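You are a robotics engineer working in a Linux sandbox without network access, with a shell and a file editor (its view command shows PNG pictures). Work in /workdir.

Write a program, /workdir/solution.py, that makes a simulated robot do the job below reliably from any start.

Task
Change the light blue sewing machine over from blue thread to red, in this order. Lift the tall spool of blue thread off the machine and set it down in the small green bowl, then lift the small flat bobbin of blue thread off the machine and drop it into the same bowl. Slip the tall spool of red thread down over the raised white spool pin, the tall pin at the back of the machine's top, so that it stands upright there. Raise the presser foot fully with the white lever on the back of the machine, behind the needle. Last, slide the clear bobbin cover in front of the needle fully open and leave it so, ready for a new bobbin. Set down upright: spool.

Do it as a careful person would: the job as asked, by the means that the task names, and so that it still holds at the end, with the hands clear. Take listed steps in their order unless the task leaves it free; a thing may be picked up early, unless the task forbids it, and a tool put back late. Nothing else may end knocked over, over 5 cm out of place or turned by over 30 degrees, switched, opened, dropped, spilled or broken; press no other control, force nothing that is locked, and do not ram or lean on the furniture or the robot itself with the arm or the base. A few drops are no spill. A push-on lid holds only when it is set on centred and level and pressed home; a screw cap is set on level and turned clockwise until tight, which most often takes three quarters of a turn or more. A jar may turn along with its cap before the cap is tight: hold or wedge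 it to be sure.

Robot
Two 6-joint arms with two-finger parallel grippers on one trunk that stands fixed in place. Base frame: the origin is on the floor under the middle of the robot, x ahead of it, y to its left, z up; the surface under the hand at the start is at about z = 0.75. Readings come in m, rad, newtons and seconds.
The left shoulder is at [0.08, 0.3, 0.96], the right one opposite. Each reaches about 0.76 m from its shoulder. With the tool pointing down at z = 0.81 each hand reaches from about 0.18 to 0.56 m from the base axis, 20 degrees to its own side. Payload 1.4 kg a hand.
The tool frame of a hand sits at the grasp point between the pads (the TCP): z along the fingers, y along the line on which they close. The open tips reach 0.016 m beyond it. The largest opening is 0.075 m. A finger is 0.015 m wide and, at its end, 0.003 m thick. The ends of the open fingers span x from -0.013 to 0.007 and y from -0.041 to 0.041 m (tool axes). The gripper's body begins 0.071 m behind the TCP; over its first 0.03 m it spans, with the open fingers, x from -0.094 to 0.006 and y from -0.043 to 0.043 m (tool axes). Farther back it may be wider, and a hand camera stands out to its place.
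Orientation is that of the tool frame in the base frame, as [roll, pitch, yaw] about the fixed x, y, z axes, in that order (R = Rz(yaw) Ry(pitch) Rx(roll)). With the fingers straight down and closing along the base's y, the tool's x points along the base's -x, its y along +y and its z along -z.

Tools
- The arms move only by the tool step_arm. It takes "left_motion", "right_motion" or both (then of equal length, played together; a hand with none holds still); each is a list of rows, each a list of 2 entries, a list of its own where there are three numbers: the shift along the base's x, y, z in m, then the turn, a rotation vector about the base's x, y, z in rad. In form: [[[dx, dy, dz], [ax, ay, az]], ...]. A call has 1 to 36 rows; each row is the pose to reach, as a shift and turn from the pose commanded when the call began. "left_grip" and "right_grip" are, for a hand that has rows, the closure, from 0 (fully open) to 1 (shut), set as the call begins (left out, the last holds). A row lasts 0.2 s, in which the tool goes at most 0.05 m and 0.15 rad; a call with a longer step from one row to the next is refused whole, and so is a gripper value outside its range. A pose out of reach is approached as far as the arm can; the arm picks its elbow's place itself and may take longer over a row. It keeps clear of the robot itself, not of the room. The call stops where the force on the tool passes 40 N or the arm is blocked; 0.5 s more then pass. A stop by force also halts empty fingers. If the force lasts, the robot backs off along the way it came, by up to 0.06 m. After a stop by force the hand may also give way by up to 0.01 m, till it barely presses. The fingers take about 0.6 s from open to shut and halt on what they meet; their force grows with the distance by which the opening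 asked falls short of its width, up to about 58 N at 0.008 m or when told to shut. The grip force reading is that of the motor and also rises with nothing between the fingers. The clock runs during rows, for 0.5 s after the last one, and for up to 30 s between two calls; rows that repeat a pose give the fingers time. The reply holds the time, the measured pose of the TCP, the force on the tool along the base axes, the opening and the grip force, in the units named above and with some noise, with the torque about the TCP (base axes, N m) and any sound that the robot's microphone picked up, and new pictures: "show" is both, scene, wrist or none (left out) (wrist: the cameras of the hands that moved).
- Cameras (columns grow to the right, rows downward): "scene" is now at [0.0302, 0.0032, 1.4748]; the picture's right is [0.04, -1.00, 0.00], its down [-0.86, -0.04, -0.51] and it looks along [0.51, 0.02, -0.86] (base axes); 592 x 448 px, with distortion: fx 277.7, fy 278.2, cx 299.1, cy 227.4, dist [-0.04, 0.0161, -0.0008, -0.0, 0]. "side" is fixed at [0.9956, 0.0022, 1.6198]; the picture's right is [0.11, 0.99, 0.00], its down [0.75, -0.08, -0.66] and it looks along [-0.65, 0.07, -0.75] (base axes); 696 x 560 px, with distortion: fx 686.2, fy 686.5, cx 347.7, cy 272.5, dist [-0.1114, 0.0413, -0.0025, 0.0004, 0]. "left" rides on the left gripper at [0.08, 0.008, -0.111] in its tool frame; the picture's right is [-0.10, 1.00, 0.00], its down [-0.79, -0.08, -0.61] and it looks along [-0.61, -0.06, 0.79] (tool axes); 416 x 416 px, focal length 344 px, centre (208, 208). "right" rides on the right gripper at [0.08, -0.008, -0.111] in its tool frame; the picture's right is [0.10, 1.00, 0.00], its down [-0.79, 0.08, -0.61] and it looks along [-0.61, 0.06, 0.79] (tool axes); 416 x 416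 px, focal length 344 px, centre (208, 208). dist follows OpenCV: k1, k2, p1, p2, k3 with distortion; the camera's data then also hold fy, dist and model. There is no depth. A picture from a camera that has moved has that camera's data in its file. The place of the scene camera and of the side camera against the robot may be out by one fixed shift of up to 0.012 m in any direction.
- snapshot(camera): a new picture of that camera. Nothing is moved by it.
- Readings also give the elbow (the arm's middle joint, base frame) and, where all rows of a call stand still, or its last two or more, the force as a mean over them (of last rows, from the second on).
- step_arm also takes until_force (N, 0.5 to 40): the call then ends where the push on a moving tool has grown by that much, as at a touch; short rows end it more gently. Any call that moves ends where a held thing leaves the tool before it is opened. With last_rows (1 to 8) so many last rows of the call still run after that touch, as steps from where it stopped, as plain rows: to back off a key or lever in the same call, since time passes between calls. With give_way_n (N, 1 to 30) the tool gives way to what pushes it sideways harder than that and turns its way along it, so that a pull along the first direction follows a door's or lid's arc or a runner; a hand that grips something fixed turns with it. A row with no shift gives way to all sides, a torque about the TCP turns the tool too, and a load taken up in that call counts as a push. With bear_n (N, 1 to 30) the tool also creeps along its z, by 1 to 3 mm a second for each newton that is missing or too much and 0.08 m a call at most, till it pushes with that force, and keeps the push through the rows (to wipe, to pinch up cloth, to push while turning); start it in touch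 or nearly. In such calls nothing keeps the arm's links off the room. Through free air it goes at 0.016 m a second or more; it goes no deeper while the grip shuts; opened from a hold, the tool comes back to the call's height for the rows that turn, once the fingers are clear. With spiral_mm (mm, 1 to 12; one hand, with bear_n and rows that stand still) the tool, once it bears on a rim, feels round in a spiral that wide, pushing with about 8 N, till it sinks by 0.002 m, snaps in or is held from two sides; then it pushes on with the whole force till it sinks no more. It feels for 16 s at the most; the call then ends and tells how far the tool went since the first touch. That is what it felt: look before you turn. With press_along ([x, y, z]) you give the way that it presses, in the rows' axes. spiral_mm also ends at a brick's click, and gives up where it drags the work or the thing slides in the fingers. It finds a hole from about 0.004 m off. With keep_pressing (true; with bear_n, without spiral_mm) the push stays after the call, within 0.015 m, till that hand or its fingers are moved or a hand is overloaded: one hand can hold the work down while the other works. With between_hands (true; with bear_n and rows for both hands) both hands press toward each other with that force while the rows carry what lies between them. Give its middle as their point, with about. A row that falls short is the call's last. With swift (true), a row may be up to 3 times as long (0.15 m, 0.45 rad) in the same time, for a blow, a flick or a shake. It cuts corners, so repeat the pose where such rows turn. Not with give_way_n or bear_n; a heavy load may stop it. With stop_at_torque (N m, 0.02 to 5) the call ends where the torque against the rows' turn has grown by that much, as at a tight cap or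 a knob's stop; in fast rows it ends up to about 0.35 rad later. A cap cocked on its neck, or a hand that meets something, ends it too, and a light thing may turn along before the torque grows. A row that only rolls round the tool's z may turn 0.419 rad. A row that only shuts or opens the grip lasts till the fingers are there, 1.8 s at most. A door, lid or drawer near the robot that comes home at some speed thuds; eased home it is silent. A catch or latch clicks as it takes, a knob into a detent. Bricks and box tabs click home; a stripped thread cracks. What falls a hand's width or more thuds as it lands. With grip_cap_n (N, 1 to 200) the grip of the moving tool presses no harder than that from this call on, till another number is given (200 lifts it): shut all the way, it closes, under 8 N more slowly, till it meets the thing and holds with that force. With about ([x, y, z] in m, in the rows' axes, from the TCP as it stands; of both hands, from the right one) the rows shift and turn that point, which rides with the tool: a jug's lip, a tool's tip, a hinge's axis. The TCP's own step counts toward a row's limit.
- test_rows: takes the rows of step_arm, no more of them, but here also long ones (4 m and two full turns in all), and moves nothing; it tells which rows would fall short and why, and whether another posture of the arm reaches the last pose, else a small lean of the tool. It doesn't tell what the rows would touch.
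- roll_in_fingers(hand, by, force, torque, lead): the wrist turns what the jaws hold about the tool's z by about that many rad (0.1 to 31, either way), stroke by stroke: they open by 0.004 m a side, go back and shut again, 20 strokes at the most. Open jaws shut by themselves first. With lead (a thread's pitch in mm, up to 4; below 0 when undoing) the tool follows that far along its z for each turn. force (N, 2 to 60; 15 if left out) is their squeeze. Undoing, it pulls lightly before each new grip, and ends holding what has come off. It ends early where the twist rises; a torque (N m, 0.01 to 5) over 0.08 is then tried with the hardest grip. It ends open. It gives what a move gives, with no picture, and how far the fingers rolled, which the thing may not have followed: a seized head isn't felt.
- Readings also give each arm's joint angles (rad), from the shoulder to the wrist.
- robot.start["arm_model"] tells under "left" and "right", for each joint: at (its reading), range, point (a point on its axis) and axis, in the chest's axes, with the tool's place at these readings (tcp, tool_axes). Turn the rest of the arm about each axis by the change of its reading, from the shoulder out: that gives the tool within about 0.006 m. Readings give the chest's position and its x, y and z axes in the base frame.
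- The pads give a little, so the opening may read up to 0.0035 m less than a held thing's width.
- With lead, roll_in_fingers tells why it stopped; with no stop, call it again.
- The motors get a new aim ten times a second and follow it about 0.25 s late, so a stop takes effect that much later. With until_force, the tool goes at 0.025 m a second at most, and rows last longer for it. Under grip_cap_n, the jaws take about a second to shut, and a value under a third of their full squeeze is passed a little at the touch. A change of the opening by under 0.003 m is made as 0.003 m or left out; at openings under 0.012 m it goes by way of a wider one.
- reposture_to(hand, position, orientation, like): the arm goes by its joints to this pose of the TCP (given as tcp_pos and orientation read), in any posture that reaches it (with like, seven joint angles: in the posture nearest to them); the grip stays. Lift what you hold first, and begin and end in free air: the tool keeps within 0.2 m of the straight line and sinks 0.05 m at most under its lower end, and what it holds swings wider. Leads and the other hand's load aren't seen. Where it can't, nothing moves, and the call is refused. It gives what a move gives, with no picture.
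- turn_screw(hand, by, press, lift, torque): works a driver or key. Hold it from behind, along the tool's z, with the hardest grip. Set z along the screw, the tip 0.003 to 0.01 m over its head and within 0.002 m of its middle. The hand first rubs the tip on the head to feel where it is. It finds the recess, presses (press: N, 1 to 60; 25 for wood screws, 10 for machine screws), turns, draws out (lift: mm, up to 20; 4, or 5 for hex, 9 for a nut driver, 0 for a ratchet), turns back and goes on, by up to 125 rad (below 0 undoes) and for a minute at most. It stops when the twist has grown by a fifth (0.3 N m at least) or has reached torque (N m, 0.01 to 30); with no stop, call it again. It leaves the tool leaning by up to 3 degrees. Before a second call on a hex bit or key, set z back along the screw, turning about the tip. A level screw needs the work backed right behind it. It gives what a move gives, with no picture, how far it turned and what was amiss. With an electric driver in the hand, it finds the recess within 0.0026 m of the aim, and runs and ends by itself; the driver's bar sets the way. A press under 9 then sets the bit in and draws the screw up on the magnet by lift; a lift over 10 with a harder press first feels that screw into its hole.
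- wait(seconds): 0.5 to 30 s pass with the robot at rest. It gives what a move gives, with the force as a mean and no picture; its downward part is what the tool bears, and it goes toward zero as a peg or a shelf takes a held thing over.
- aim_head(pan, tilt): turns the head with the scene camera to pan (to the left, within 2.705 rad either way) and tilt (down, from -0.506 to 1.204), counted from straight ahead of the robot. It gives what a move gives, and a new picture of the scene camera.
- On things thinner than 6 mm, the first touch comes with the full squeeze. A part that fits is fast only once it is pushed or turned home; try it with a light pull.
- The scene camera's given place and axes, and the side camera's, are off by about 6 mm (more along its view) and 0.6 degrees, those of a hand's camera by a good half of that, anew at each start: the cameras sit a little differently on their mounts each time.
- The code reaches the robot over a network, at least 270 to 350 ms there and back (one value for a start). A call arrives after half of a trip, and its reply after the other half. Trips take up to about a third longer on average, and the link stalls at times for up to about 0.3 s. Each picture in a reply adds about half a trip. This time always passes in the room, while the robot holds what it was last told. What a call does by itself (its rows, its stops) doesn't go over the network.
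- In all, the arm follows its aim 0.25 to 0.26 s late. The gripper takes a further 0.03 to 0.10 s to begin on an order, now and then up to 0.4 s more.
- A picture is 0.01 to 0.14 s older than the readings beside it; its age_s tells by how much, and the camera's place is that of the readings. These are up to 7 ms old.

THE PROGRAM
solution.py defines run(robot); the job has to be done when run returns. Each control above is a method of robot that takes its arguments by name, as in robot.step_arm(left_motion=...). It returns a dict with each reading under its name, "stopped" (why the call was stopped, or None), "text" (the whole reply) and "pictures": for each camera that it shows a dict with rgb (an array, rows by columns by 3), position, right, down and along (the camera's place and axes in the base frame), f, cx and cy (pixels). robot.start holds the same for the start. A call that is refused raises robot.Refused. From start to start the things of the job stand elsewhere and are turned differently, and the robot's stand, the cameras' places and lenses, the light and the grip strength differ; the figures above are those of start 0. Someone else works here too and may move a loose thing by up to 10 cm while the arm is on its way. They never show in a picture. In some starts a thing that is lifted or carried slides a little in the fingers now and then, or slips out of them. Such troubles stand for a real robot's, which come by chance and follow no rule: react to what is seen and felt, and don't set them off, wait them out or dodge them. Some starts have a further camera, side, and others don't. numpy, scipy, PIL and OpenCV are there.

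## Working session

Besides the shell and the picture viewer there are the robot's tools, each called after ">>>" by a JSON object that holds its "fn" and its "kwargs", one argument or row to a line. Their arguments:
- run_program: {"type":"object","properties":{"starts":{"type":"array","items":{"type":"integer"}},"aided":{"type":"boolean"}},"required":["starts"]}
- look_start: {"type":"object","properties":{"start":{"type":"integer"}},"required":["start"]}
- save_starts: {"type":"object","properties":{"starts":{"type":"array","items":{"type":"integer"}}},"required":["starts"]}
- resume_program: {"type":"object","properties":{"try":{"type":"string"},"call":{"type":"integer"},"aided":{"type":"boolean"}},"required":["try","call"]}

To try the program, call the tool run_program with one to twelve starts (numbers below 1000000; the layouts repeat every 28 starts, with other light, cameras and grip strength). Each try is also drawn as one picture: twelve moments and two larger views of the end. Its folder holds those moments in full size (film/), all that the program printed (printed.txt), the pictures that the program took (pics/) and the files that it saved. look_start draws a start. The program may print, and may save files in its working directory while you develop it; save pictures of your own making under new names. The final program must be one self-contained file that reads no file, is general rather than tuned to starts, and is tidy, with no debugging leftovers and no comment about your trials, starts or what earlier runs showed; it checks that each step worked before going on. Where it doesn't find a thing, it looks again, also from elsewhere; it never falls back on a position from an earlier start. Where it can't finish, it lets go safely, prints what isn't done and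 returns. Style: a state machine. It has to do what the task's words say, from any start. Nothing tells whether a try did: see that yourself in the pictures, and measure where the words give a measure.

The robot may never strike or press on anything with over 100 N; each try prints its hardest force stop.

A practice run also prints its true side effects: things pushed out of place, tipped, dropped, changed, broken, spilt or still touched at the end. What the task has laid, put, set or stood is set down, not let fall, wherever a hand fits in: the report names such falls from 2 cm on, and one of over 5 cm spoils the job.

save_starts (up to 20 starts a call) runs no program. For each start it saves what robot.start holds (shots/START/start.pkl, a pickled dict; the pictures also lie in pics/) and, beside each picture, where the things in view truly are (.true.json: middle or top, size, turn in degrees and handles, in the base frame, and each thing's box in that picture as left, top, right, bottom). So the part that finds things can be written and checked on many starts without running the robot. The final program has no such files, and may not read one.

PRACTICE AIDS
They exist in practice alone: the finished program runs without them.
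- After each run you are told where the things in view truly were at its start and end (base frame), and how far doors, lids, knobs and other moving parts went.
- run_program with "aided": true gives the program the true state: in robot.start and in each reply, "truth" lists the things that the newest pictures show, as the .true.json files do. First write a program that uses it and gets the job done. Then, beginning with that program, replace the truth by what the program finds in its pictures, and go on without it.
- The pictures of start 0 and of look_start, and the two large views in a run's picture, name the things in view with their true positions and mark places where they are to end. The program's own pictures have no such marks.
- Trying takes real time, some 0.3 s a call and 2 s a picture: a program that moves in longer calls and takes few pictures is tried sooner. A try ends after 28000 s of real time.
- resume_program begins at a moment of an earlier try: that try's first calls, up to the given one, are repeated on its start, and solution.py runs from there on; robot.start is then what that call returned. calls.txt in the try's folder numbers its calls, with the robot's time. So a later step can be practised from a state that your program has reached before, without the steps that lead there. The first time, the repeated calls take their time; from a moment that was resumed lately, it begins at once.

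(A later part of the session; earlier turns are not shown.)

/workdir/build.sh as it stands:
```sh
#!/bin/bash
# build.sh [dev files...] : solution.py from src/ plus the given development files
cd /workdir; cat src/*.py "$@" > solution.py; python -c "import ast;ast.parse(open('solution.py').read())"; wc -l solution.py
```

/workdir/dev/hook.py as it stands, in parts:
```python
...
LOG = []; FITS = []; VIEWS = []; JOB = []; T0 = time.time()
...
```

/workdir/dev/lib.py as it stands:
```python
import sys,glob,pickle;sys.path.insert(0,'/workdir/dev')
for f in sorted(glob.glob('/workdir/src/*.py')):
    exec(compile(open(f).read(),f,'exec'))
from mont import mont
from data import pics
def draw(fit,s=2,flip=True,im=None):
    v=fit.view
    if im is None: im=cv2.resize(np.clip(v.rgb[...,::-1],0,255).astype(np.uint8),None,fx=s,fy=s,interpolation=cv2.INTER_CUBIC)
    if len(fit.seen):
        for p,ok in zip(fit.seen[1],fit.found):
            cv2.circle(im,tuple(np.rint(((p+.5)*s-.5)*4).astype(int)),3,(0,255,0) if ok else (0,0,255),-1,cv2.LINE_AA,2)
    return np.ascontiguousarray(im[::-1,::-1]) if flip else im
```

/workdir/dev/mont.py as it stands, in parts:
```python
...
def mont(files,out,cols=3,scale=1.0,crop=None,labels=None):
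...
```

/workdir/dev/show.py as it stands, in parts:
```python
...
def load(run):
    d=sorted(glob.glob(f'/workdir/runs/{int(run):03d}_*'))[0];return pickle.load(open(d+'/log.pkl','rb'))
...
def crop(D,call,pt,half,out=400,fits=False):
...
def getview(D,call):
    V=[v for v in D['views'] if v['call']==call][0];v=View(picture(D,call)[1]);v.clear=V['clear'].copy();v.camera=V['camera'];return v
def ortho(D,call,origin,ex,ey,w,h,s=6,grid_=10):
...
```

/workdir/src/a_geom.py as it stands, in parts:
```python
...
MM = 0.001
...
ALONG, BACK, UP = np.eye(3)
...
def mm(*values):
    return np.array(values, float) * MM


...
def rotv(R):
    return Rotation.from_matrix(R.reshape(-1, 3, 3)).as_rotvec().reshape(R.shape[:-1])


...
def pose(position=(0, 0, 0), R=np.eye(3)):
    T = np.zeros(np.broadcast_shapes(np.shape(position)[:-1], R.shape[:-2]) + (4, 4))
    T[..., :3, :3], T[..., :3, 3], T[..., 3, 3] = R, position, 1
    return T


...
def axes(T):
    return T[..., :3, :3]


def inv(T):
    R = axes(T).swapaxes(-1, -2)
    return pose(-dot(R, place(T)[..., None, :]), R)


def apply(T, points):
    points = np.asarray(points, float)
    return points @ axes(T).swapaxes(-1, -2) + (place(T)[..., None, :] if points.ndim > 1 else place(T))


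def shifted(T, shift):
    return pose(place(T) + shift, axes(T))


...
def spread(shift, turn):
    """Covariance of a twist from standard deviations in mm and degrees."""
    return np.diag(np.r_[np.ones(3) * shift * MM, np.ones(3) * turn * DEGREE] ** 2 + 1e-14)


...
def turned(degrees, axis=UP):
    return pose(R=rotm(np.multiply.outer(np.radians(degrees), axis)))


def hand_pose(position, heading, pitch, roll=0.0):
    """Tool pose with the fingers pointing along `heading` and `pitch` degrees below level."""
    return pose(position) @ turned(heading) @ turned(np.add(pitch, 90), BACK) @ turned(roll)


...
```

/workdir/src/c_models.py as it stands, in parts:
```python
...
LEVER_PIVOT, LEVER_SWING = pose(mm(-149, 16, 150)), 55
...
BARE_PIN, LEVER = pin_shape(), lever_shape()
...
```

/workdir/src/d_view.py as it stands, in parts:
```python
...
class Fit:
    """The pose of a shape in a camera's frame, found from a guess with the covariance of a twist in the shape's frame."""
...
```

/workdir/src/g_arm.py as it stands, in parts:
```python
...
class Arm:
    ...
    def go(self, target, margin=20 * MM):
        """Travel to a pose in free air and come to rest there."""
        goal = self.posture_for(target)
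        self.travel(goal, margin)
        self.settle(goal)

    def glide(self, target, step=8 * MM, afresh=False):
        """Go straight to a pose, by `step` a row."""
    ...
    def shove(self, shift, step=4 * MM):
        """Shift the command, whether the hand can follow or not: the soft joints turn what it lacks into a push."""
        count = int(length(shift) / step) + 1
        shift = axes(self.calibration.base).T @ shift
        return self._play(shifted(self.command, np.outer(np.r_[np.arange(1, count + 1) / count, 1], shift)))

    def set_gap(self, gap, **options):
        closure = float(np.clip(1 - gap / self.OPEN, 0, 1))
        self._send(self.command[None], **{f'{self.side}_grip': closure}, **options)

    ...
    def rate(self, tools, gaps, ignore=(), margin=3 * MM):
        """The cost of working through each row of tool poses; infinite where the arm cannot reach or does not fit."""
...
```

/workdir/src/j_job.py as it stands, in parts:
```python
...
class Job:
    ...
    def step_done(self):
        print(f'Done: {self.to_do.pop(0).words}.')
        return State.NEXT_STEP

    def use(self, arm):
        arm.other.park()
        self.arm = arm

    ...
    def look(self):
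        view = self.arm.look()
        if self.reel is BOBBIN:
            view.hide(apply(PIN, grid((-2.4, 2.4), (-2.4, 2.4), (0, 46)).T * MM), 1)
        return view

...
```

>>> {"fn": "run_program", "kwargs": {
  "starts": [0],
  "aided": true
}}

```text
start 0: the program ran to its end; ended at 421 s after 187 calls; force stops 0; side effects: none; picture: runs/020_start0/film.png
truly, at the start (base frame, m): thread spool middle [0.6, 0.117, 1.008], turned 0.0 degrees; small bowl middle [0.316, -0.1, 0.773], turned 160.0 degrees; wound bobbin middle [0.62, 0.094, 0.996], turned 0.0 degrees; thread spool middle [0.625, 0.23, 0.772], turned -126.0 degrees; spool pin seat top [0.6, 0.117, 0.986], turned 0.0 degrees; presser foot lever middle [0.451, 0.159, 0.885], turned to -0.0 degrees (shut 0.0, open 55.0); bobbin cover middle [0.453, 0.059, 0.816], slid to 0.0 (shut 0.0, open 0.034); empty bobbin middle [0.495, -0.2, 0.756], turned 0.0 degrees; presser foot middle [0.45, 0.112, 0.843], slid to -0.0 (shut 0.0, open 0.008); dotted cotton patch middle [0.552, -0.336, 0.751], its own corners [[0.489, -0.424, 0.751], [0.617, -0.418, 0.751], [0.612, -0.251, 0.751], [0.485, -0.258, 0.752]], 100% lying open; sewing machine middle [0.523, 0.087, 0.875], turned 0.0 degrees; tension dial middle [0.467, 0.046, 0.954], turned to 80.0 degrees (shut 0.0, open 160.0); wound bobbin middle [0.485, -0.08, 0.756], turned 0.0 degrees; button middle [0.55, -0.51, 0.752], turned 160.0 degrees; spool pin middle [0.6, 0.117, 1.01], slid to 0.032 (shut 0.0, open 0.032); stitch dial middle [0.524, 0.03, 0.947], turned to 40.0 degrees (shut 0.0, open 280.0)
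truly, at the end (base frame, m): thread spool middle [0.314, -0.114, 0.779], turned -62.0 degrees; small bowl middle [0.316, -0.1, 0.773], turned 160.0 degrees; wound bobbin middle [0.322, -0.08, 0.767], turned -2.0 degrees; thread spool middle [0.601, 0.117, 1.008], turned -116.0 degrees; spool pin seat top [0.6, 0.117, 0.986], turned 0.0 degrees; presser foot lever middle [0.451, 0.16, 0.913], turned to 54.9 degrees (shut 0.0, open 55.0); bobbin cover middle [0.453, 0.032, 0.816], slid to 0.0272 (shut 0.0, open 0.034); needle bar middle [0.452, 0.099, 0.873], slid to 0.0003 (shut 0.0, open 0.022); presser foot middle [0.45, 0.112, 0.851], slid to 0.0078 (shut 0.0, open 0.008); tension dial middle [0.467, 0.045, 0.954], turned to 80.0 degrees (shut 0.0, open 160.0); spool pin middle [0.6, 0.117, 1.01], slid to 0.032 (shut 0.0, open 0.032); sewing machine middle [0.523, 0.086, 0.875], turned 0.0 degrees; stitch dial middle [0.524, 0.03, 0.947], turned to 40.0 degrees (shut 0.0, open 280.0); empty bobbin middle [0.495, -0.2, 0.756], turned 0.0 degrees; winder spindle middle [0.62, 0.094, 0.995], turned to 1.4 degrees (shut 0.0, open 360.0); dotted cotton patch middle [0.552, -0.336, 0.751], its own corners [[0.489, -0.424, 0.751], [0.617, -0.418, 0.751], [0.612, -0.251, 0.751], [0.485, -0.258, 0.752]], 100% lying open
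truly, parts that move: presser foot lever turns from 0 (shut) to 55 (open) degrees: -0 at the start, -0 to 55 on the way, 54.9 at the end; bobbin cover slides from 0 (shut) to 34 (open) mm: 0 at the start, 0 to 27.2 on the way, 27.2 at the end; presser foot slides from 0 (shut) to 8 (open) mm: -0 at the start, -0 to 7.8 on the way, 7.8 at the end; tension dial turns from 0 (shut) to 160 (open) degrees: 80 at the start, 80 to 80 on the way, 80 at the end; spool pin slides from 0 (shut) to 32 (open) mm: 32 at the start, 32 to 32 on the way, 32 at the end; stitch dial turns from 0 (shut) to 280 (open) degrees: 40 at the start, 40 to 40 on the way, 40 at the end; winder spindle turns from 0 (shut) to 360 (open) degrees: -0 at the start, -0.3 to 1.4 on the way, 1.4 at the end; reverse lever slides from 0 (shut) to 12 (open) mm: -0 at the start, -0 to -0 on the way, -0 at the end
```

```bash
cd /workdir; grep -v ' look ' runs/020_start0/out.txt | awk '/STAND_IN_BOWL/{f=1} f' | cut -c1-230 | sed 's/presser foot lever/lever/g; s/bobbin cover/cover/g'
```

```text
== STAND_IN_BOWL #49 t=121
    hold True 50 0.75 [ 0.1  0.8  0.1  0.8 -0.6  0. ]
    recognise bowl 64 0.80 [-289.7 -227.5    1.2] guess [-285.3 -214.9   -0.2] 
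  #53 glide miss [ 0.   0.8  1.3 -0.  -0.2 -0.2] q3 2.09
  #54 glide miss [ 2.1 -1.7  1.9 -0.2 -0.3  0.3] q3 2.08
  #55 gap 43.7
  #56 glide miss [ 0.   0.8  0.3 -0.1 -0.3 -0. ] q3 2.20
== FIND #56 t=151
  #59 gap 74.7
    recognise blue spool 45 0.90 [-288.2 -232.4    8. ] guess [-287.5 -229.3    8.2] 
Done: stand the blue spool in the bowl.
== FIND #60 t=161
    recognise blue bobbin 22 0.88 [ 19.8 -22.5 239.5] guess [ 19.2 -23.1 240. ] 
== GRASP #63 t=171
  #66 gap 33.7
    recognise blue bobbin 17 0.89 [ 20.4 -22.6 239.6] guess [ 19.8 -22.5 239.5] 
  #68 glide miss [-0.   1.6  0.8 -0.1  0.2 -0. ] q3 1.46
    recognise blue bobbin 18 0.86 [ 19.2 -22.6 239.8] guess [ 20.4 -22.6 239.6] 
  #70 glide miss [ 0.9  0.4  1.7 -0.1 -0.1 -0.1] q3 1.46
    recognise blue bobbin 16 0.84 [ 19.2 -22.3 239.8] guess [ 19.2 -22.6 239.8] 
  #72 glide miss [ 0.6  0.3  0.7 -0.1 -0.2 -0. ] q3 1.47
    recognise blue bobbin 17 0.89 [ 18.6 -22.3 239.8] guess [ 19.2 -22.3 239.8] 
  #74 gap 19.3
  #75 glide miss [-0.3 -1.  -1.8 -0.1 -0.1 -0. ] q3 1.40
== CARRY #75 t=206
    hold True 14 1.00 [ 0.2 -0.   0.2 -0.1 -0.5 -0. ]
== DROP_IN_BOWL #76 t=209
    hold True 23 0.96 [-0.3  0.  -0.2  0.   1.4 -0. ]
    recognise bowl 62 0.90 [-287.4 -218.8    0.8] guess [-289.7 -227.5    1.2] 
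  #80 glide miss [-0.7  2.2  0.3 -0.   0.4  0.1] q3 2.35
  #81 gap 34.4
  #82 glide miss [-0.5  0.6  1.6 -0.2 -0.1 -0.1] q3 2.45
== CHECK_BOWL #82 t=230
  #85 gap 74.9
    recognise blue spool 44 0.96 [-286.9 -231.     8.2] guess [-288.2 -232.4    8. ] 
    blue in bowl 104
Done: drop the blue bobbin into the bowl.
== FIND #86 t=240
    recognise red spool 54 0.93 [ 25.2 114.   -0.1] guess [ 19.4 111.6   0. ] 
== GRASP #91 t=253
  #94 gap 43.7
    recognise red spool 78 0.88 [ 24.6 112.6  -0.5] guess [ 25.2 114.   -0.1] 
  #96 glide miss [ 1.   1.7 -0.1 -0.1 -0.3  0.1] q3 1.65
    recognise red spool 95 0.88 [ 24.6 112.3   0.4] guess [ 24.6 112.6  -0.5] 
  #98 glide miss [ 1.3 -0.9  0.3 -0.2 -0.3  0.1] q3 1.65
    recognise red spool 92 0.86 [ 24.9 111.9   0.7] guess [ 24.6 112.3   0.4] 
  #100 gap 24.8
  #101 glide miss [-2.8 -0.8 -4.5  0.1  0.7 -0.1] q3 1.62
== CARRY #101 t=277
    hold True 66 0.96 [-1.4  0.  -0.4  0.1  1.8 -0. ]
== SLIP_ON_PIN #102 t=279
    hold True 50 0.74 [-0.3  1.3 -0.   1.2  0.4  0. ]
    => offset [ 0.9  1.6 13.4] miss [3.  0.8] kin [ 0.4  1.6 12.9] lean 1.4 fits ['27 0.96', '29 0.91', '36 0.88'] [[-0.4, -0.0, -0.7], [-0.3, 0.2, -0.0]] [('spool pin', 0.032)]
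    hold True 50 0.74 [-0.   0.  -0.   0.3  0.3  0. ]
    => offset [-2.7 -0.2 13.8] miss [-0.6 -1. ] kin [-3.3 -0.8 13.4] lean 0.6 fits ['28 0.97', '24 0.69', '27 0.71'] [[-0.4, -0.7, -0.0], [-0.2, 0.1, -0.0]] [('spool pin', 0.032)]
    hold True 51 0.74 [-0.4 -1.5 -0.1 -1.4  0.8 -0. ]
    => offset [-4.4 -1.7 14.8] miss [-2.1 -2.5] kin [-4.6 -0.8 14.3] lean 1.6 fits ['27 1.00', '23 0.74', '36 0.90'] [[-0.1, 0.8, -0.8], [-0.2, 0.1, -0.0]] [('spool pin', 0.032)]
    hold True 53 0.75 [ 0.  -0.1 -0.  -0.1  0.1 -0. ]
    => offset [ 0.9  1.7 11.3] miss [2.5 1.1] kin [-0.4  0.8 11.2] lean 0.4 fits ['29 1.00', '33 0.87', '36 0.90'] [[-0.9, -1.1, -0.5], [-0.3, 0.2, 0.0]] [('spool pin', 0.032)]
    hold True 53 0.76 [-0.1 -0.   0.  -0.  -0.   0. ]
    => offset [-2.5  2.3 17.8] miss [0.4 1.2] kin [-3.4  1.9 17.8] lean 0.3 fits ['28 1.00', '23 0.85', '37 0.90'] [[-0.4, -0.6, 0.0], [-0.4, 0.3, -0.0]] [('spool pin', 0.032)]
    hold True 52 0.75 [ 0.1  0.  -0.   0.  -0.1  0. ]
    => offset [-2.3  0.8 16.6] miss [ 0.3 -0.2] kin [-3.1  1.  16. ] lean 0.2 fits ['28 0.97', '26 0.96', '37 0.90'] [[-0.5, 0.0, -1.1], [-0.4, 0.3, -0.0]] [('spool pin', 0.032)]
    hold True 54 0.76 [-0.2  0.  -0.   0.   0.3  0. ]
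    => offset [ 0.3  0.1 -9.7] miss [-0.8  0.5] kin [-0.2 -0.2 -9.5] lean 2.7 fits ['30 1.00', '42 0.59', '33 0.79'] [[-0.0, -0.6, -0.0], [-0.1, 0.0, -0.0]] [('spool pin', 0.032)]
  #127 glide miss [ 0.2 -0.1 -0.8  0.   0.2  0.1] q3 1.36
  #128 gap 43.7
  #129 glide miss [ 1.3 -0.5  3.2 -0.2 -0.5  0.1] q3 1.46
== FIND #129 t=360
  #133 gap 74.9
    recognise red spool 51 0.77 [  2.3   1.4 235.5] guess [ -0.4   0.5 236. ] 
Done: slip the red spool over the spool pin.
== RAISE_FOOT #134 t=370
  #135 gap 0.0
  #139 glide miss [ 1.5  1.3  1.3  0.1 -0.5  0.4] q3 2.19
  #141 glide miss [ 0.6 -0.3 -3.1  0.7 -0.7  0.9] q3 2.22
     lever [-150.1   52.4  156.4] [('lever', 55.0), ('cover', 0.0)]
     lever [-150.    52.1  156.9] [('lever', 55.0), ('cover', 0.0)]
     lever [-150.    52.3  156.9] [('lever', 55.0), ('cover', -0.0)]
     lever [-150.4   52.4  157. ] [('lever', 55.0), ('cover', 0.0)]
  #150 glide miss [ 1.6  0.2  0.3  0.3 -0.3  0.1] q3 2.18
  #152 glide miss [-2.4  0.5 -0.3 -0.2 -0.1  0.1] q3 2.21
  #155 gap 75.1
Done: raise the presser foot.
== OPEN_COVER #159 t=434
  #161 gap 0.0
  #165 glide miss [ 1.4  0.   3.1  0.1 -0.2  0.1] q3 1.80
  #167 glide miss [ 2.4  1.3  4.1  0.3 -0.4 -0.2] q3 1.80
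     cover [-141.4  -58.6   65.6] [('lever', 55.0), ('cover', 0.0)]
     cover [-142.7  -63.5   66.7] [('lever', 54.9), ('cover', 0.0)]
     cover [-141.6  -76.4   66.4] [('lever', 54.9), ('cover', 0.0)]
     cover [-142.7  -87.1   66.7] [('lever', 54.9), ('cover', 0.0063)]
     cover [-142.7 -100.3   66.5] [('lever', 54.9), ('cover', 0.0194)]
  #179 glide miss [-0.5 -1.2  0.7 -0.2  0.1 -0.3] q3 1.89
  #182 gap 75.1
Done: slide the cover open.
== CLEAR_HANDS #186 t=509
```

```bash
cd /workdir/dev; grep ' look ' ../runs/020_start0/out.txt | tail -17 | cut -c1-130; cat > /tmp/t.py <<'EOF'
from show import *
D=load(20)
ims=[crop(D,c,mm(-146,-78,66),40,420) for c in (166,169,171,173,175,177,183,186)]+[crop(D,c,mm(-149,35,145),45,420) for c in (138,140,156,159)]
mont(ims,'/tmp/m.png',4,1)
EOF
python < /tmp/t.py
```

```text
  #140 l look 189 0.75 ok moved [-0.  -0.   0.2 -0.1  0.1  0. ] at [-149.3   53.9  111.1] h-43 p6
  #142 l look 196 0.78 ok moved [ 0.3 -0.3 -0.   0.   0.1  0.2] at [-149.8   52.1  156.5] h-42 p6
  #144 l look 197 0.80 ok moved [ 0.1 -0.1 -0.3  0.   0.   0. ] at [-149.9   52.   156.6] h-42 p7
  #146 l look 205 0.82 ok moved [ 0.  -0.1 -0.2  0.   0.   0. ] at [-149.9   52.1  156.6] h-41 p8
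  #148 l look 212 0.83 ok moved [ 0.1 -0.  -0.3  0.   0.   0. ] at [-150.3   52.4  156.7] h-41 p9
  #151 l look 178 0.72 ok moved [ 0.   0.2 -0.1  0.  -0.   0. ] at [-149.    53.1  109.8] h-43 p6
  #156 l look 242 0.81 ok moved [ 0.3 -2.1  0.8 -0.2 -0.1 -0.4] at [-247.5   80.9  168.5] h-19 p28
  #159 l look 70 0.47 BAD moved [0. 0. 0. 0. 0. 0.] at [-251.1   42.9  183.3] h3 p38
  #164 r look 233 0.74 ok moved [ 0.4 -0.2  0.3 -0.5 -0.5  0.7] at [-148.3 -101.5   98.9] h91 p20
  #166 r look 143 0.58 ok moved [ 0.4 -0.8 -0.4 -0.1 -0.1  0. ] at [-147.2  -76.7   88.2] h90 p20
  #169 r look 172 0.64 ok moved [ 0.3  0.1  0.9  0.2  0.1 -0. ] at [-141.7  -70.9   77.2] h91 p18
  #171 r look 191 0.63 ok moved [-0.3  0.2  0.1  0.1  0.   0.1] at [-143.3  -76.1   77.2] h92 p17
  #173 r look 180 0.58 ok moved [-0.  -0.   0.2  0.1  0.   0. ] at [-142.   -89.3   77. ] h92 p17
  #175 r look 182 0.58 ok moved [-0.  -0.1  0.   0.   0.   0. ] at [-143.  -100.    77.1] h93 p17
  #177 r look 218 0.59 ok moved [ 0.  -0.2  0.1  0.   0.   0. ] at [-142.9 -113.4   77. ] h93 p17
  #183 r look 196 0.88 ok moved [ 0.8  0.8  0.9 -0.  -0.1  0.1] at [-226.4 -151.1  184.6] h38 p68
  #186 r look 225 0.85 ok moved [-0.5  1.2  0.   0.1  0.   0.1] at [-163.1 -167.9  128.9] h78 p53
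```

View /tmp/m.png

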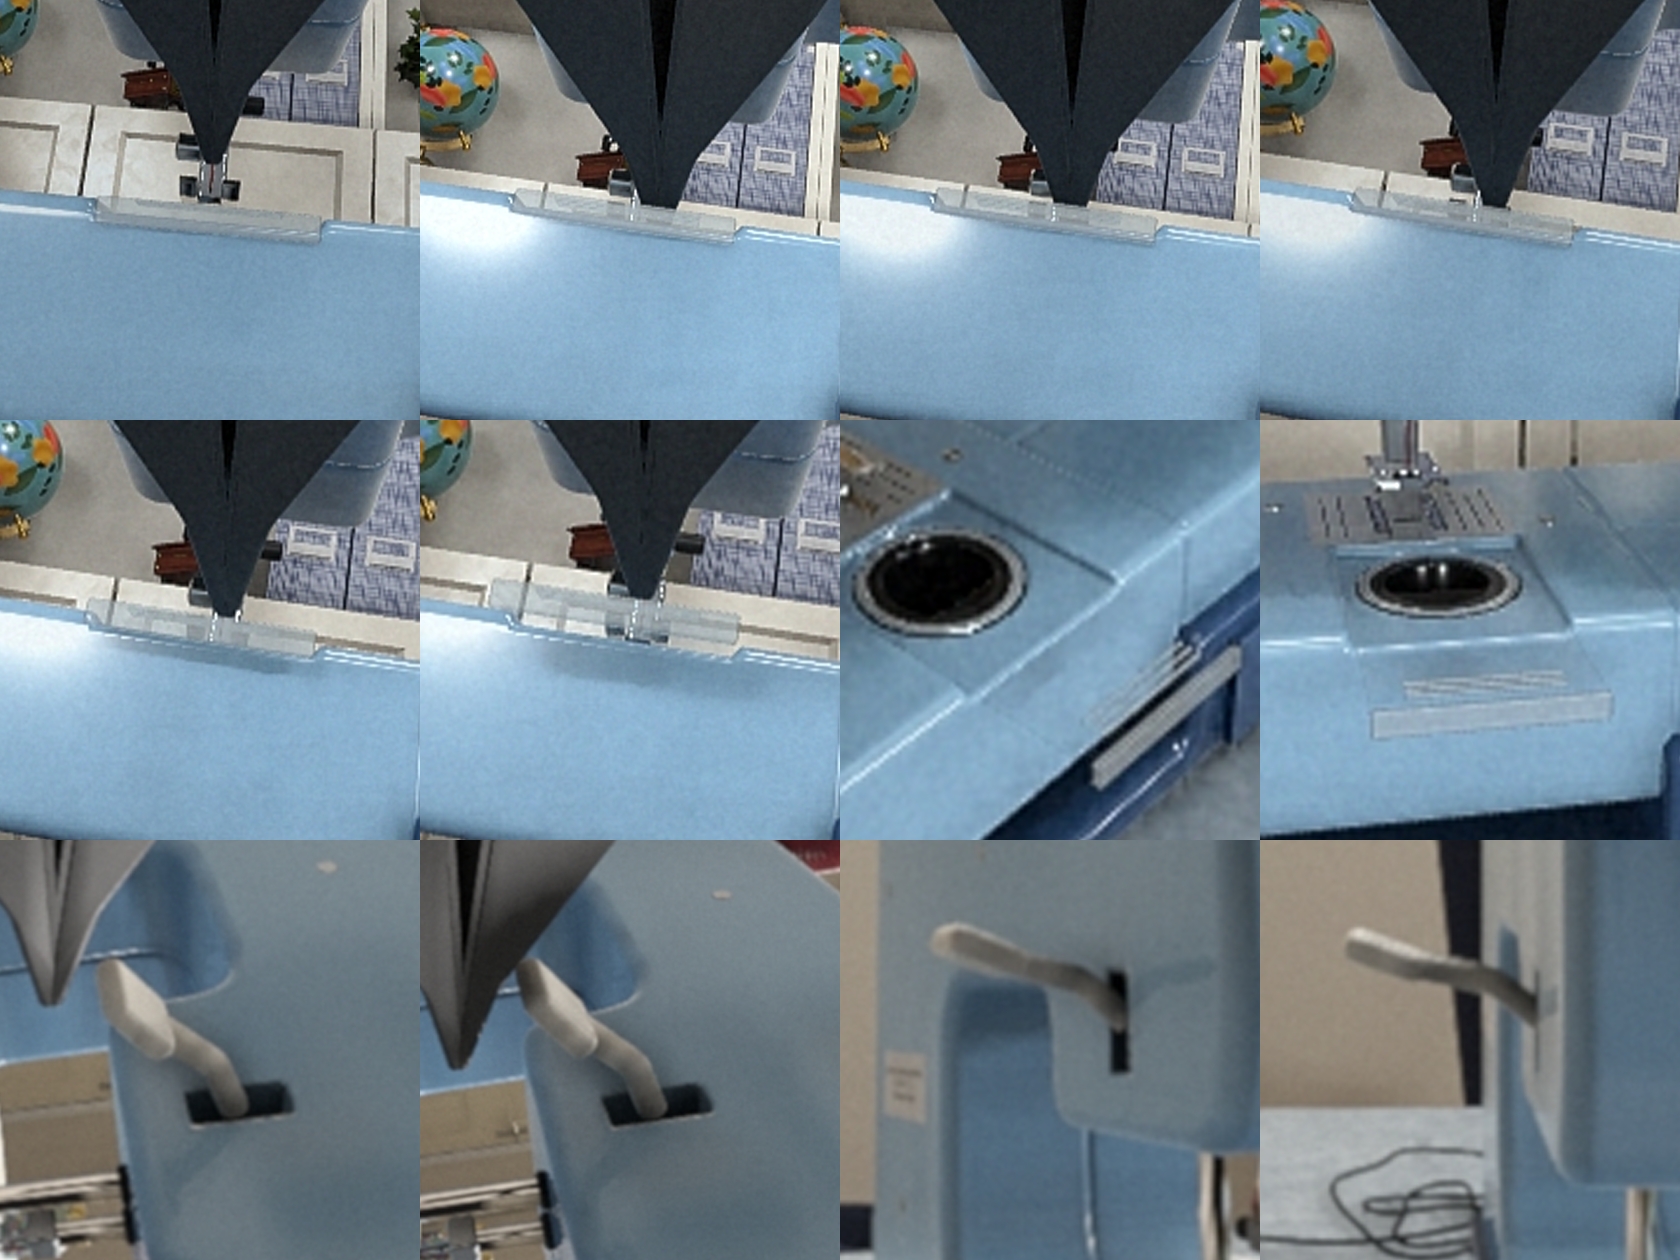

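```bash
cd /workdir/dev; cat > /tmp/t.py <<'EOF'
from show import *
D=load(20)
ims=[ortho(D,c,(-180,y,50),(1,0,0),(0,0,1),60,30,9) for y,c in ((-107.5,183),(-107.5,186),(-99.7,177),(-80.3,166),(-80.3,164),(-80.3,15))]
ims+=[ortho(D,c,(-149,10,140),(0,1,0),(0,0,1),60,40,9) for c in (156,159)]
mont(ims,'/tmp/m.png',3,1)
np.set_printoptions(linewidth=200, suppress=True, precision=1)
for c in (19,22,25,28,138,151,156,159):
    v=getview(D,c);out=[]
    for a in (0,18,36,55):
        f=Fit(v,LEVER,inv(v.camera)@LEVER_PIVOT@turned(a,ALONG),spread(.8,[6,.3,.3]));T=inv(LEVER_PIVOT)@v.camera@f.pose
        out.append('%d: %d %.2f %.1f'%(a,f.count,f.share,np.degrees(rotv(axes(T))[0])))
    print(c,out)
EOF
python < /tmp/t.py
```

```text
19 ['0: 28 0.88 -2.1', '18: 28 0.80 4.7', '36: 16 0.52 27.6', '55: 5 0.25 55.1']
22 ['0: 32 0.94 -2.3', '18: 19 0.51 10.3', '36: 12 0.39 34.1', '55: 4 0.18 62.8']
25 ['0: 34 0.81 3.1', '18: 37 0.82 5.2', '36: 19 0.53 37.2', '55: 3 0.12 63.8']
28 ['0: 39 0.87 -1.6', '18: 36 0.86 -0.2', '36: 11 0.32 23.9', '55: 1 0.03 56.3']
138 ['0: 30 0.61 -0.3', '18: 29 0.55 7.2', '36: 13 0.28 25.9', '55: 0 0.00 55.0']
151 ['0: 18 0.31 8.4', '18: 10 0.19 23.9', '36: 35 0.56 53.8', '55: 36 0.55 54.4']
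156 ['0: 3 0.07 1.1', '18: 8 0.23 26.5', '36: 9 0.27 39.8', '55: 30 0.81 54.9']
159 ['0: 13 0.31 -6.8', '18: 1 0.03 15.2', '36: 12 0.33 51.0', '55: 29 0.83 54.1']
```

View /tmp/m.png

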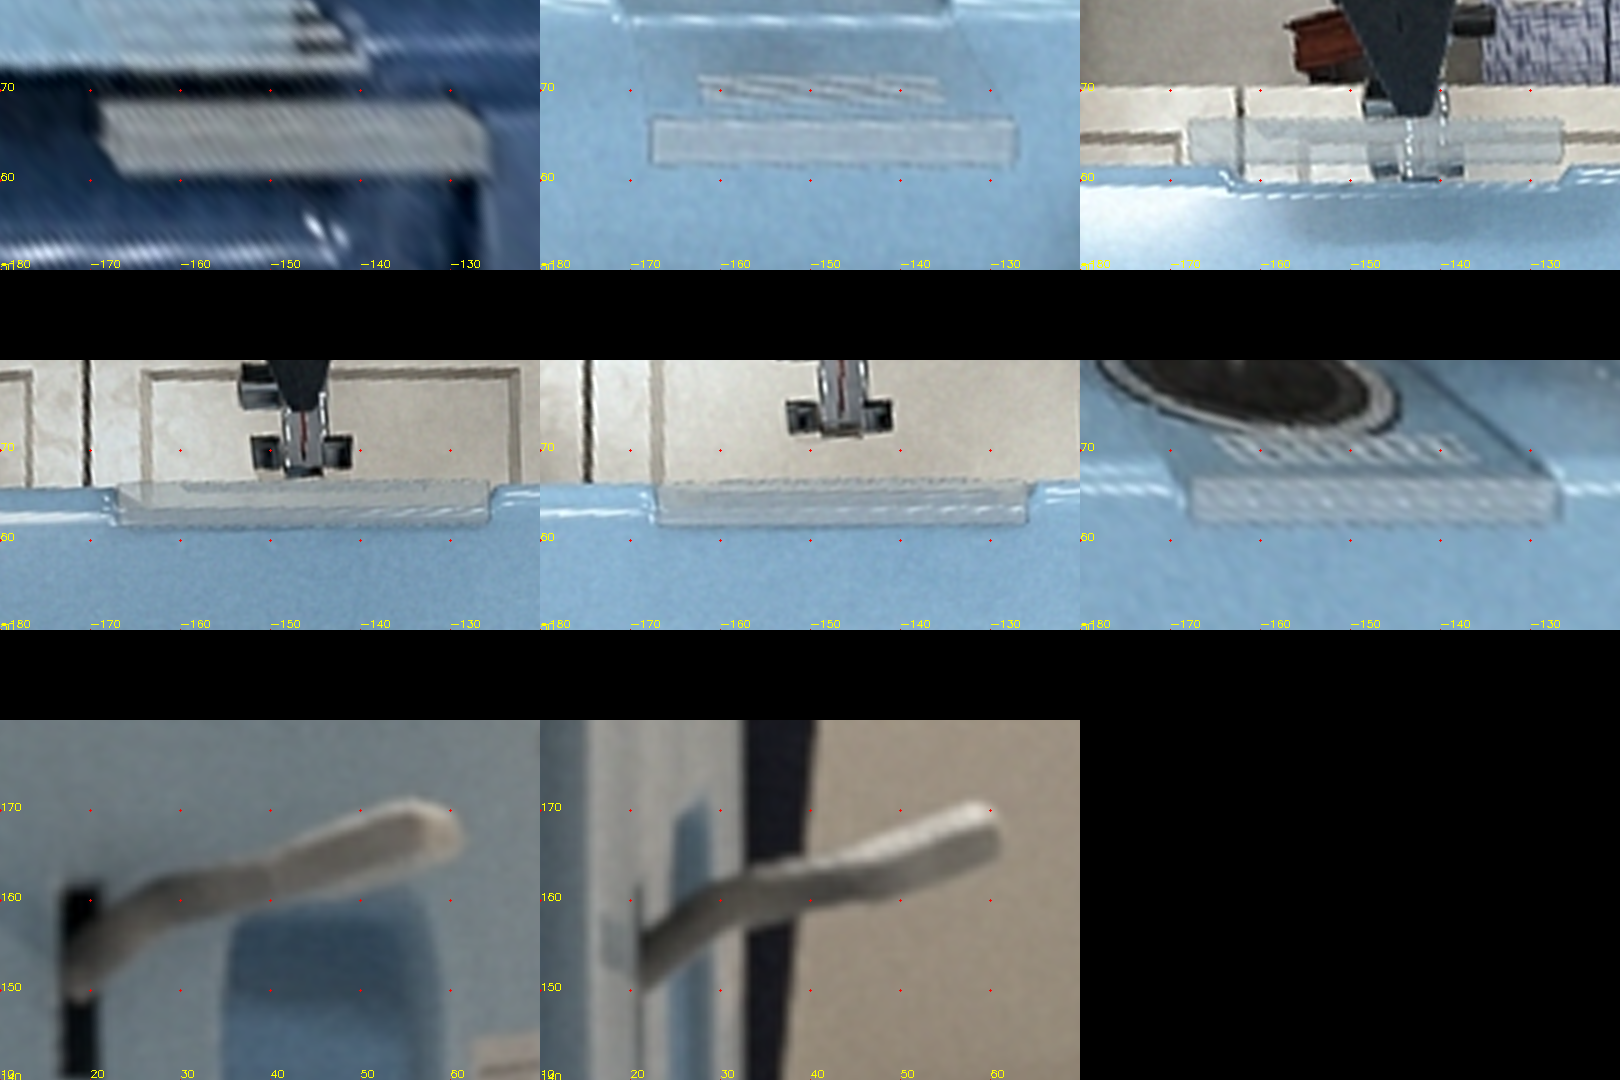

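```bash
cd /workdir; python - <<'EOF'
import pickle
D=pickle.load(open('runs/020_start0/log.pkl','rb'))
print(D['log'][174]['o']['text'][:300]); print([k for k in D['log'][174]['o']])
import re
for i,e in enumerate(D['log']):
    t=e['o'].get('text','')
    if i and re.search('sound|click|thud',t): print(i,re.findall('.*(?:sound|click|thud).*',t))
print([t for t in D['log'][174]['o']['truth'] if 'cover' in t['name']])
EOF
cat > dev/x6.py <<'EOF'
TIP = mm(6.3, 0, 15.2)
def open_cover(self):
    arm = self.arms[1]; self.use(arm); arm.set_gap(0)
    now = lambda: [t['now'] for t in LOG[-1]['o']['truth'] if t['name'] == 'bobbin cover'][:1]
    s = 0
    for pitch, heading, press, y in ((28, 90, 10, -60), (28, 90, 30, -60), (40, 60, 20, -66), (24, 90, 45, -55)):
        touch = hand_pose(mm(-148, y, 66.5), heading, pitch) @ pose(-TIP)
        print('trial', pitch, heading, press, arm.rate(touch[None, None], [0], ['bed']))
        arm.go(shifted(touch, mm(0, -25, 20)), 15 * MM); arm.look()
        arm.glide(shifted(touch, 8 * MM * UP)); arm.glide(shifted(touch, -4 * MM * UP), 3 * MM); arm.shove(-press * MM * UP)
        out = []
        for k in range(20):
            p = apply(arm.tool, TIP) * 1e3; out.append('%.0f,%.1f,%.1f:%s' % (*p, [round(v * 1e3, 1) for v in now()]))
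            if p[2] < 62 or (now() and now()[0] > .0335): break
            arm.shove(-5 * MM * BACK)
        print(' '.join(out))
        arm.glide(shifted(arm.tool, mm(0, 0, 20)), afresh=True); arm.look(); print(now())
        back = hand_pose(mm(-148, -128, 61), 90, 26) @ pose(-TIP)
        arm.glide(shifted(back, 22 * MM * UP)); arm.glide(back); arm.glide(shifted(back, 52 * MM * BACK), 4 * MM); arm.look(); print('closed', now())
        arm.glide(shifted(back, mm(0, 20, 10)))
    return self.step_done()
Job.open_cover = open_cover
STEPS = (STEPS[0], STEPS[5])
EOF
./build.sh dev/hook.py dev/x6.py
```

```text
time: 392.5
left_tcp_pos: [0.2798, 0.3002, 1.056]
left_orientation: [3.14, 0.722, -3.14]
left_contact_force: [-0.2, -0.6, -1.3]
left_moment: [0.01, -0.07, 0.03]
left_finger_gap: 0.0751
left_grasp_force: 0.0
left_joint angles: [0.003, -0.649, 0.0, 2.073, 0.995, 1.578, 0.003]
left_elbow: [-0.0801, 0.3
['stopped', 'text', 'time', 'left_tcp_pos', 'left_orientation', 'left_contact_force', 'left_moment', 'left_finger_gap', 'left_grasp_force', 'left_joint angles', 'left_elbow', 'right_tcp_pos', 'right_orientation', 'right_contact_force', 'right_moment', 'right_finger_gap', 'right_grasp_force', 'right_joint angles', 'right_elbow', "right joints allow a turn about the tool's z of", 'chest position', 'chest axes', 'head pan, tilt', 'truth', 'pictures']
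141 ['heard: click']
[{'name': 'bobbin cover', 'centre': [0.453, 0.053, 0.816], 'handles': [[0.453, 0.037, 0.817]], 'moves': 'slides', 'axis': [0.0, -1.0, 0.0], 'now': 0.0063, 'shut_open': [0.0, 0.034]}]
1878 solution.py
```

>>> {"fn": "run_program", "kwargs": {
  "starts": [1],
  "aided": true
}}

```text
start 1: the program ran to its end; ended at 253 s after 130 calls; force stops 0; side effects: tension dial was changed; bobbin blue was dragged, not carried; spool blue was dragged, not carried; picture: runs/021_start1/film.png
truly, at the start (base frame, m): thread spool middle [0.65, -0.033, 1.008], turned 0.0 degrees; small bowl middle [0.299, -0.136, 0.773], turned -130.0 degrees; wound bobbin middle [0.67, -0.056, 0.996], turned 0.0 degrees; thread spool middle [0.673, 0.086, 0.772], turned -74.0 degrees; spool pin seat top [0.65, -0.033, 0.986], turned 0.0 degrees; presser foot lever middle [0.501, 0.009, 0.885], turned to -0.0 degrees (shut 0.0, open 55.0); empty bobbin middle [0.545, -0.35, 0.756], turned 0.0 degrees; wound bobbin middle [0.535, -0.23, 0.756], turned 0.0 degrees; tension dial middle [0.517, -0.104, 0.954], turned to 80.0 degrees (shut 0.0, open 160.0); stitch dial middle [0.574, -0.12, 0.947], turned to 40.0 degrees (shut 0.0, open 280.0); presser foot middle [0.5, -0.038, 0.843], slid to -0.0 (shut 0.0, open 0.008); dotted cotton patch middle [0.602, -0.486, 0.751], its own corners [[0.539, -0.574, 0.751], [0.667, -0.568, 0.751], [0.662, -0.401, 0.751], [0.535, -0.408, 0.752]], 100% lying open; sewing machine middle [0.573, -0.063, 0.875], turned 0.0 degrees; reverse lever middle [0.655, -0.113, 0.851], slid to -0.0 (shut 0.0, open 0.012); accessory drawer middle [0.615, -0.085, 0.767], slid to 0.0 (shut 0.0, open 0.06); thread spool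 middle [0.725, -0.34, 0.772], turned 0.0 degrees
truly, at the end (base frame, m): thread spool middle [0.65, -0.031, 1.008], turned 0.0 degrees; small bowl middle [0.299, -0.136, 0.773], turned -130.0 degrees; wound bobbin middle [0.67, -0.055, 0.996], turned 0.0 degrees; thread spool middle [0.673, 0.086, 0.772], turned -74.0 degrees; spool pin seat top [0.65, -0.032, 0.986], turned 0.0 degrees; presser foot lever middle [0.501, 0.011, 0.885], turned to -0.0 degrees (shut 0.0, open 55.0); bobbin cover middle [0.503, -0.089, 0.816], slid to -0.0 (shut 0.0, open 0.034); tension dial middle [0.516, -0.103, 0.954], turned to 152.5 degrees (shut 0.0, open 160.0); stitch dial middle [0.573, -0.119, 0.947], turned to 40.0 degrees (shut 0.0, open 280.0); needle bar middle [0.502, -0.049, 0.873], slid to 0.0002 (shut 0.0, open 0.022); wound bobbin middle [0.535, -0.23, 0.756], turned 0.0 degrees; empty bobbin middle [0.545, -0.35, 0.756], turned 0.0 degrees; presser foot middle [0.5, -0.036, 0.843], slid to -0.0 (shut 0.0, open 0.008); sewing machine middle [0.573, -0.062, 0.875], turned 0.0 degrees
truly, parts that move: presser foot lever turns from 0 (shut) to 55 (open) degrees: -0 at the start, -0 to -0 on the way, -0 at the end; tension dial turns from 0 (shut) to 160 (open) degrees: 80 at the start, 80 to 152.5 on the way, 152.5 at the end; stitch dial turns from 0 (shut) to 280 (open) degrees: 40 at the start, 40 to 40 on the way, 40 at the end; presser foot slides from 0 (shut) to 8 (open) mm: -0 at the start, -0 to -0 on the way, -0 at the end; reverse lever slides from 0 (shut) to 12 (open) mm: -0 at the start, -0 to -0 on the way, -0 at the end; accessory drawer slides from 0 (shut) to 60 (open) mm: 0 at the start, 0 to 0 on the way, 0 at the end; bobbin cover slides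 from 0 (shut) to 34 (open) mm: 0 at the start, 0 to 34 on the way, -0 at the end; needle bar slides from 0 (shut) to 22 (open) mm: 0.3 at the start, 0.1 to 0.4 on the way, 0.2 at the end
138,-81.8,64.2:[0.3] -138,-87.0,64.2:[5.6] -138,-92.0,64.1:[10.2] -138,-97.9,64.0:[16.0] -138,-103.2,63.9:[20.8] -138,-108.7,63.9:[26.2] -138,-113.3,64.0:[30.9] -138,-116.8,63.8:[34.0]
[0.034]
closed [-0.0]
trial 40 60 20 [inf]
-128,-50.8,79.8:[-0.0] -129,-50.6,79.5:[-0.0] -129,-54.6,77.8:[-0.0] -128,-64.5,74.9:[-0.0] -128,-71.1,73.1:[0.2] -130,-87.8,60.8:[0.2]
[0.0001]
closed [-0.0]
trial 24 90 45 [2.1]
-133,-44.7,64.0:[0.0] -133,-43.9,63.8:[0.0] -133,-43.6,64.0:[0.1] -133,-44.8,63.9:[0.2] -132,-47.2,64.0:[0.4] -132,-53.0,63.7:[6.4] -132,-58.3,63.7:[11.9] -132,-62.3,63.9:[15.9] -132,-67.1,64.0:[20.8] -133,-72.4,63.8:[26.1] -133,-77.5,63.9:[31.5] -133,-81.0,63.8:[34.0]
[0.034]
closed [-0.0]
```

```bash
cd /workdir; grep -v '^ ' runs/021_start1/out.txt | cut -c1-600
```

```text
== SURVEY #0 t=1
Done: find the sewing machine.
trial 28 90 10 [inf]
-143,-59.3,66.7:[0.0] -142,-59.2,66.6:[0.0] -143,-59.3,66.5:[0.0] -144,-60.5,66.2:[0.0] -145,-64.0,66.4:[0.0] -146,-69.4,65.9:[0.0] -145,-74.6,66.3:[0.0] -146,-79.8,66.1:[0.1] -148,-82.4,65.8:[2.1] -147,-88.8,65.7:[8.5] -147,-93.0,65.8:[12.7] -147,-98.1,65.7:[17.6] -148,-103.8,65.8:[23.3] -147,-108.8,65.7:[28.4] -147,-113.3,65.7:[32.8] -149,-115.3,65.8:[34.0]
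[0.034]
closed [-0.0]
trial 28 90 30 [inf]
-138,-52.0,65.0:[0.0] -138,-51.9,64.9:[0.0] -137,-52.6,65.1:[0.0] -137,-54.7,65.0:[0.0] -138,-57.8,64.8:[0.0] -137,-62.7,65.0:[0.0] -137,-68.1,64.7:[0.0] -137,-72.3,64.6:[0.0] -137,-78.0,64.6:[0.0] -138,-81.8,64.2:[0.3] -138,-87.0,64.2:[5.6] -138,-92.0,64.1:[10.2] -138,-97.9,64.0:[16.0] -138,-103.2,63.9:[20.8] -138,-108.7,63.9:[26.2] -138,-113.3,64.0:[30.9] -138,-116.8,63.8:[34.0]
[0.034]
closed [-0.0]
trial 40 60 20 [inf]
-128,-50.8,79.8:[-0.0] -129,-50.6,79.5:[-0.0] -129,-54.6,77.8:[-0.0] -128,-64.5,74.9:[-0.0] -128,-71.1,73.1:[0.2] -130,-87.8,60.8:[0.2]
[0.0001]
closed [-0.0]
trial 24 90 45 [2.1]
-133,-44.7,64.0:[0.0] -133,-43.9,63.8:[0.0] -133,-43.6,64.0:[0.1] -133,-44.8,63.9:[0.2] -132,-47.2,64.0:[0.4] -132,-53.0,63.7:[6.4] -132,-58.3,63.7:[11.9] -132,-62.3,63.9:[15.9] -132,-67.1,64.0:[20.8] -133,-72.4,63.8:[26.1] -133,-77.5,63.9:[31.5] -133,-81.0,63.8:[34.0]
[0.034]
closed [-0.0]
Done: slide the bobbin cover open.
== CLEAR_HANDS #129 t=483
```

```bash
cd /workdir/dev; cat > /tmp/t.py <<'EOF'
from show import *
D=load(20)
cs=[v['call'] for v in D['views'] if 102<v['call']<127];print(cs)
ims=[crop(D,c,mm(-2,0,304),42,420,f) for c in (cs[0],cs[1],cs[4],cs[-2]) for f in (0,1)]
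mont(ims,'/tmp/m.png',4,1)
EOF
python < /tmp/t.py
```

```text
[107, 108, 110, 111, 113, 114, 116, 117, 119, 120, 122, 123, 125, 126]
```

View /tmp/m.png

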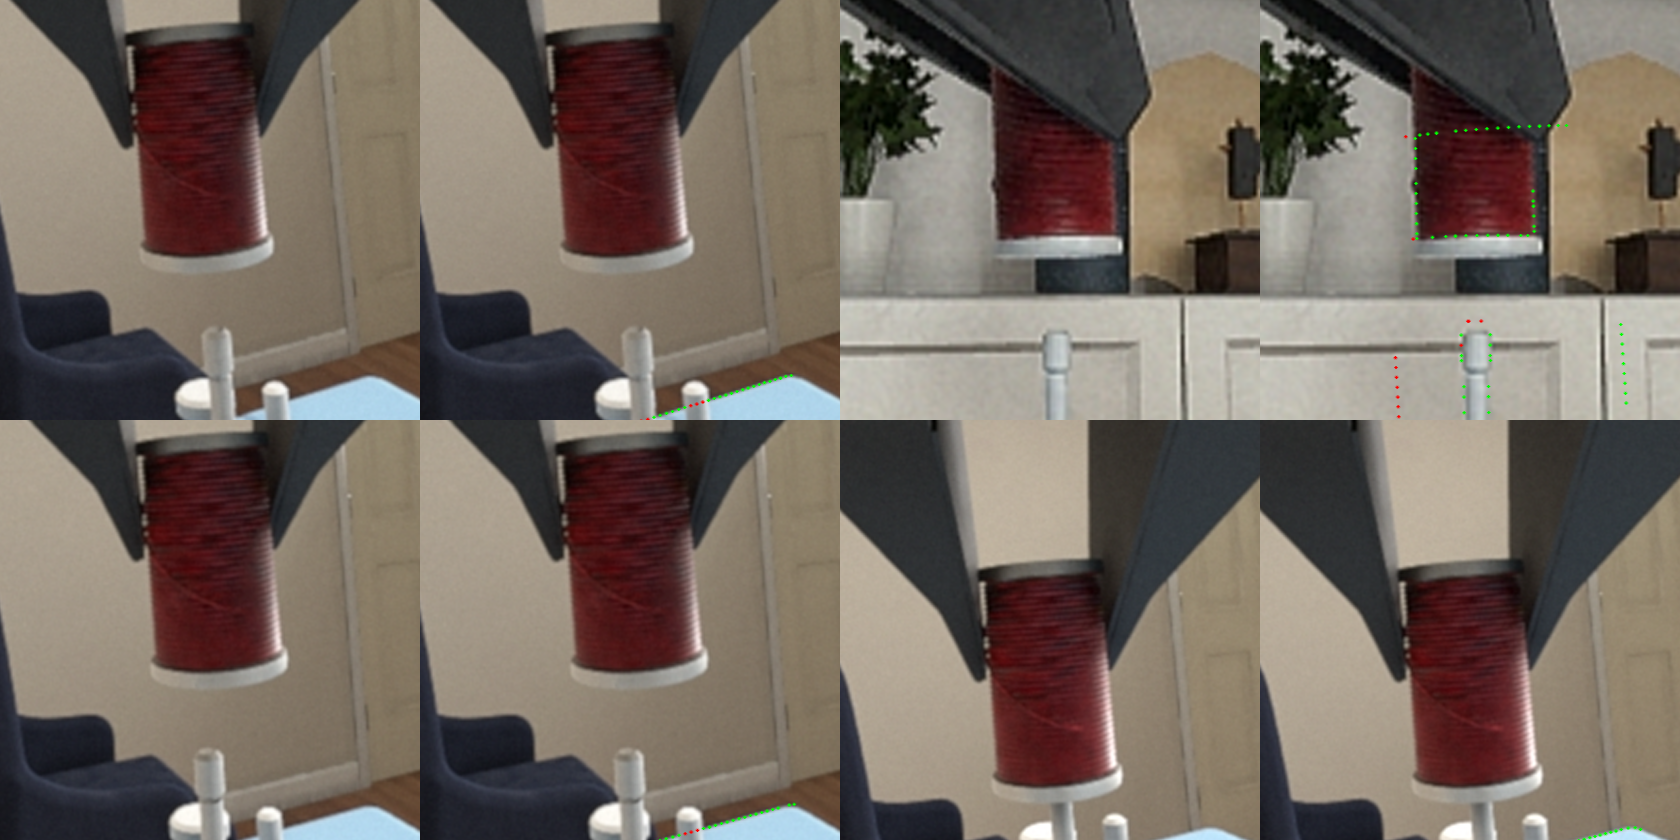

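```bash
cd /workdir/dev; python show.py 20 52,79 1.7
```

```text
[52, 79]
```

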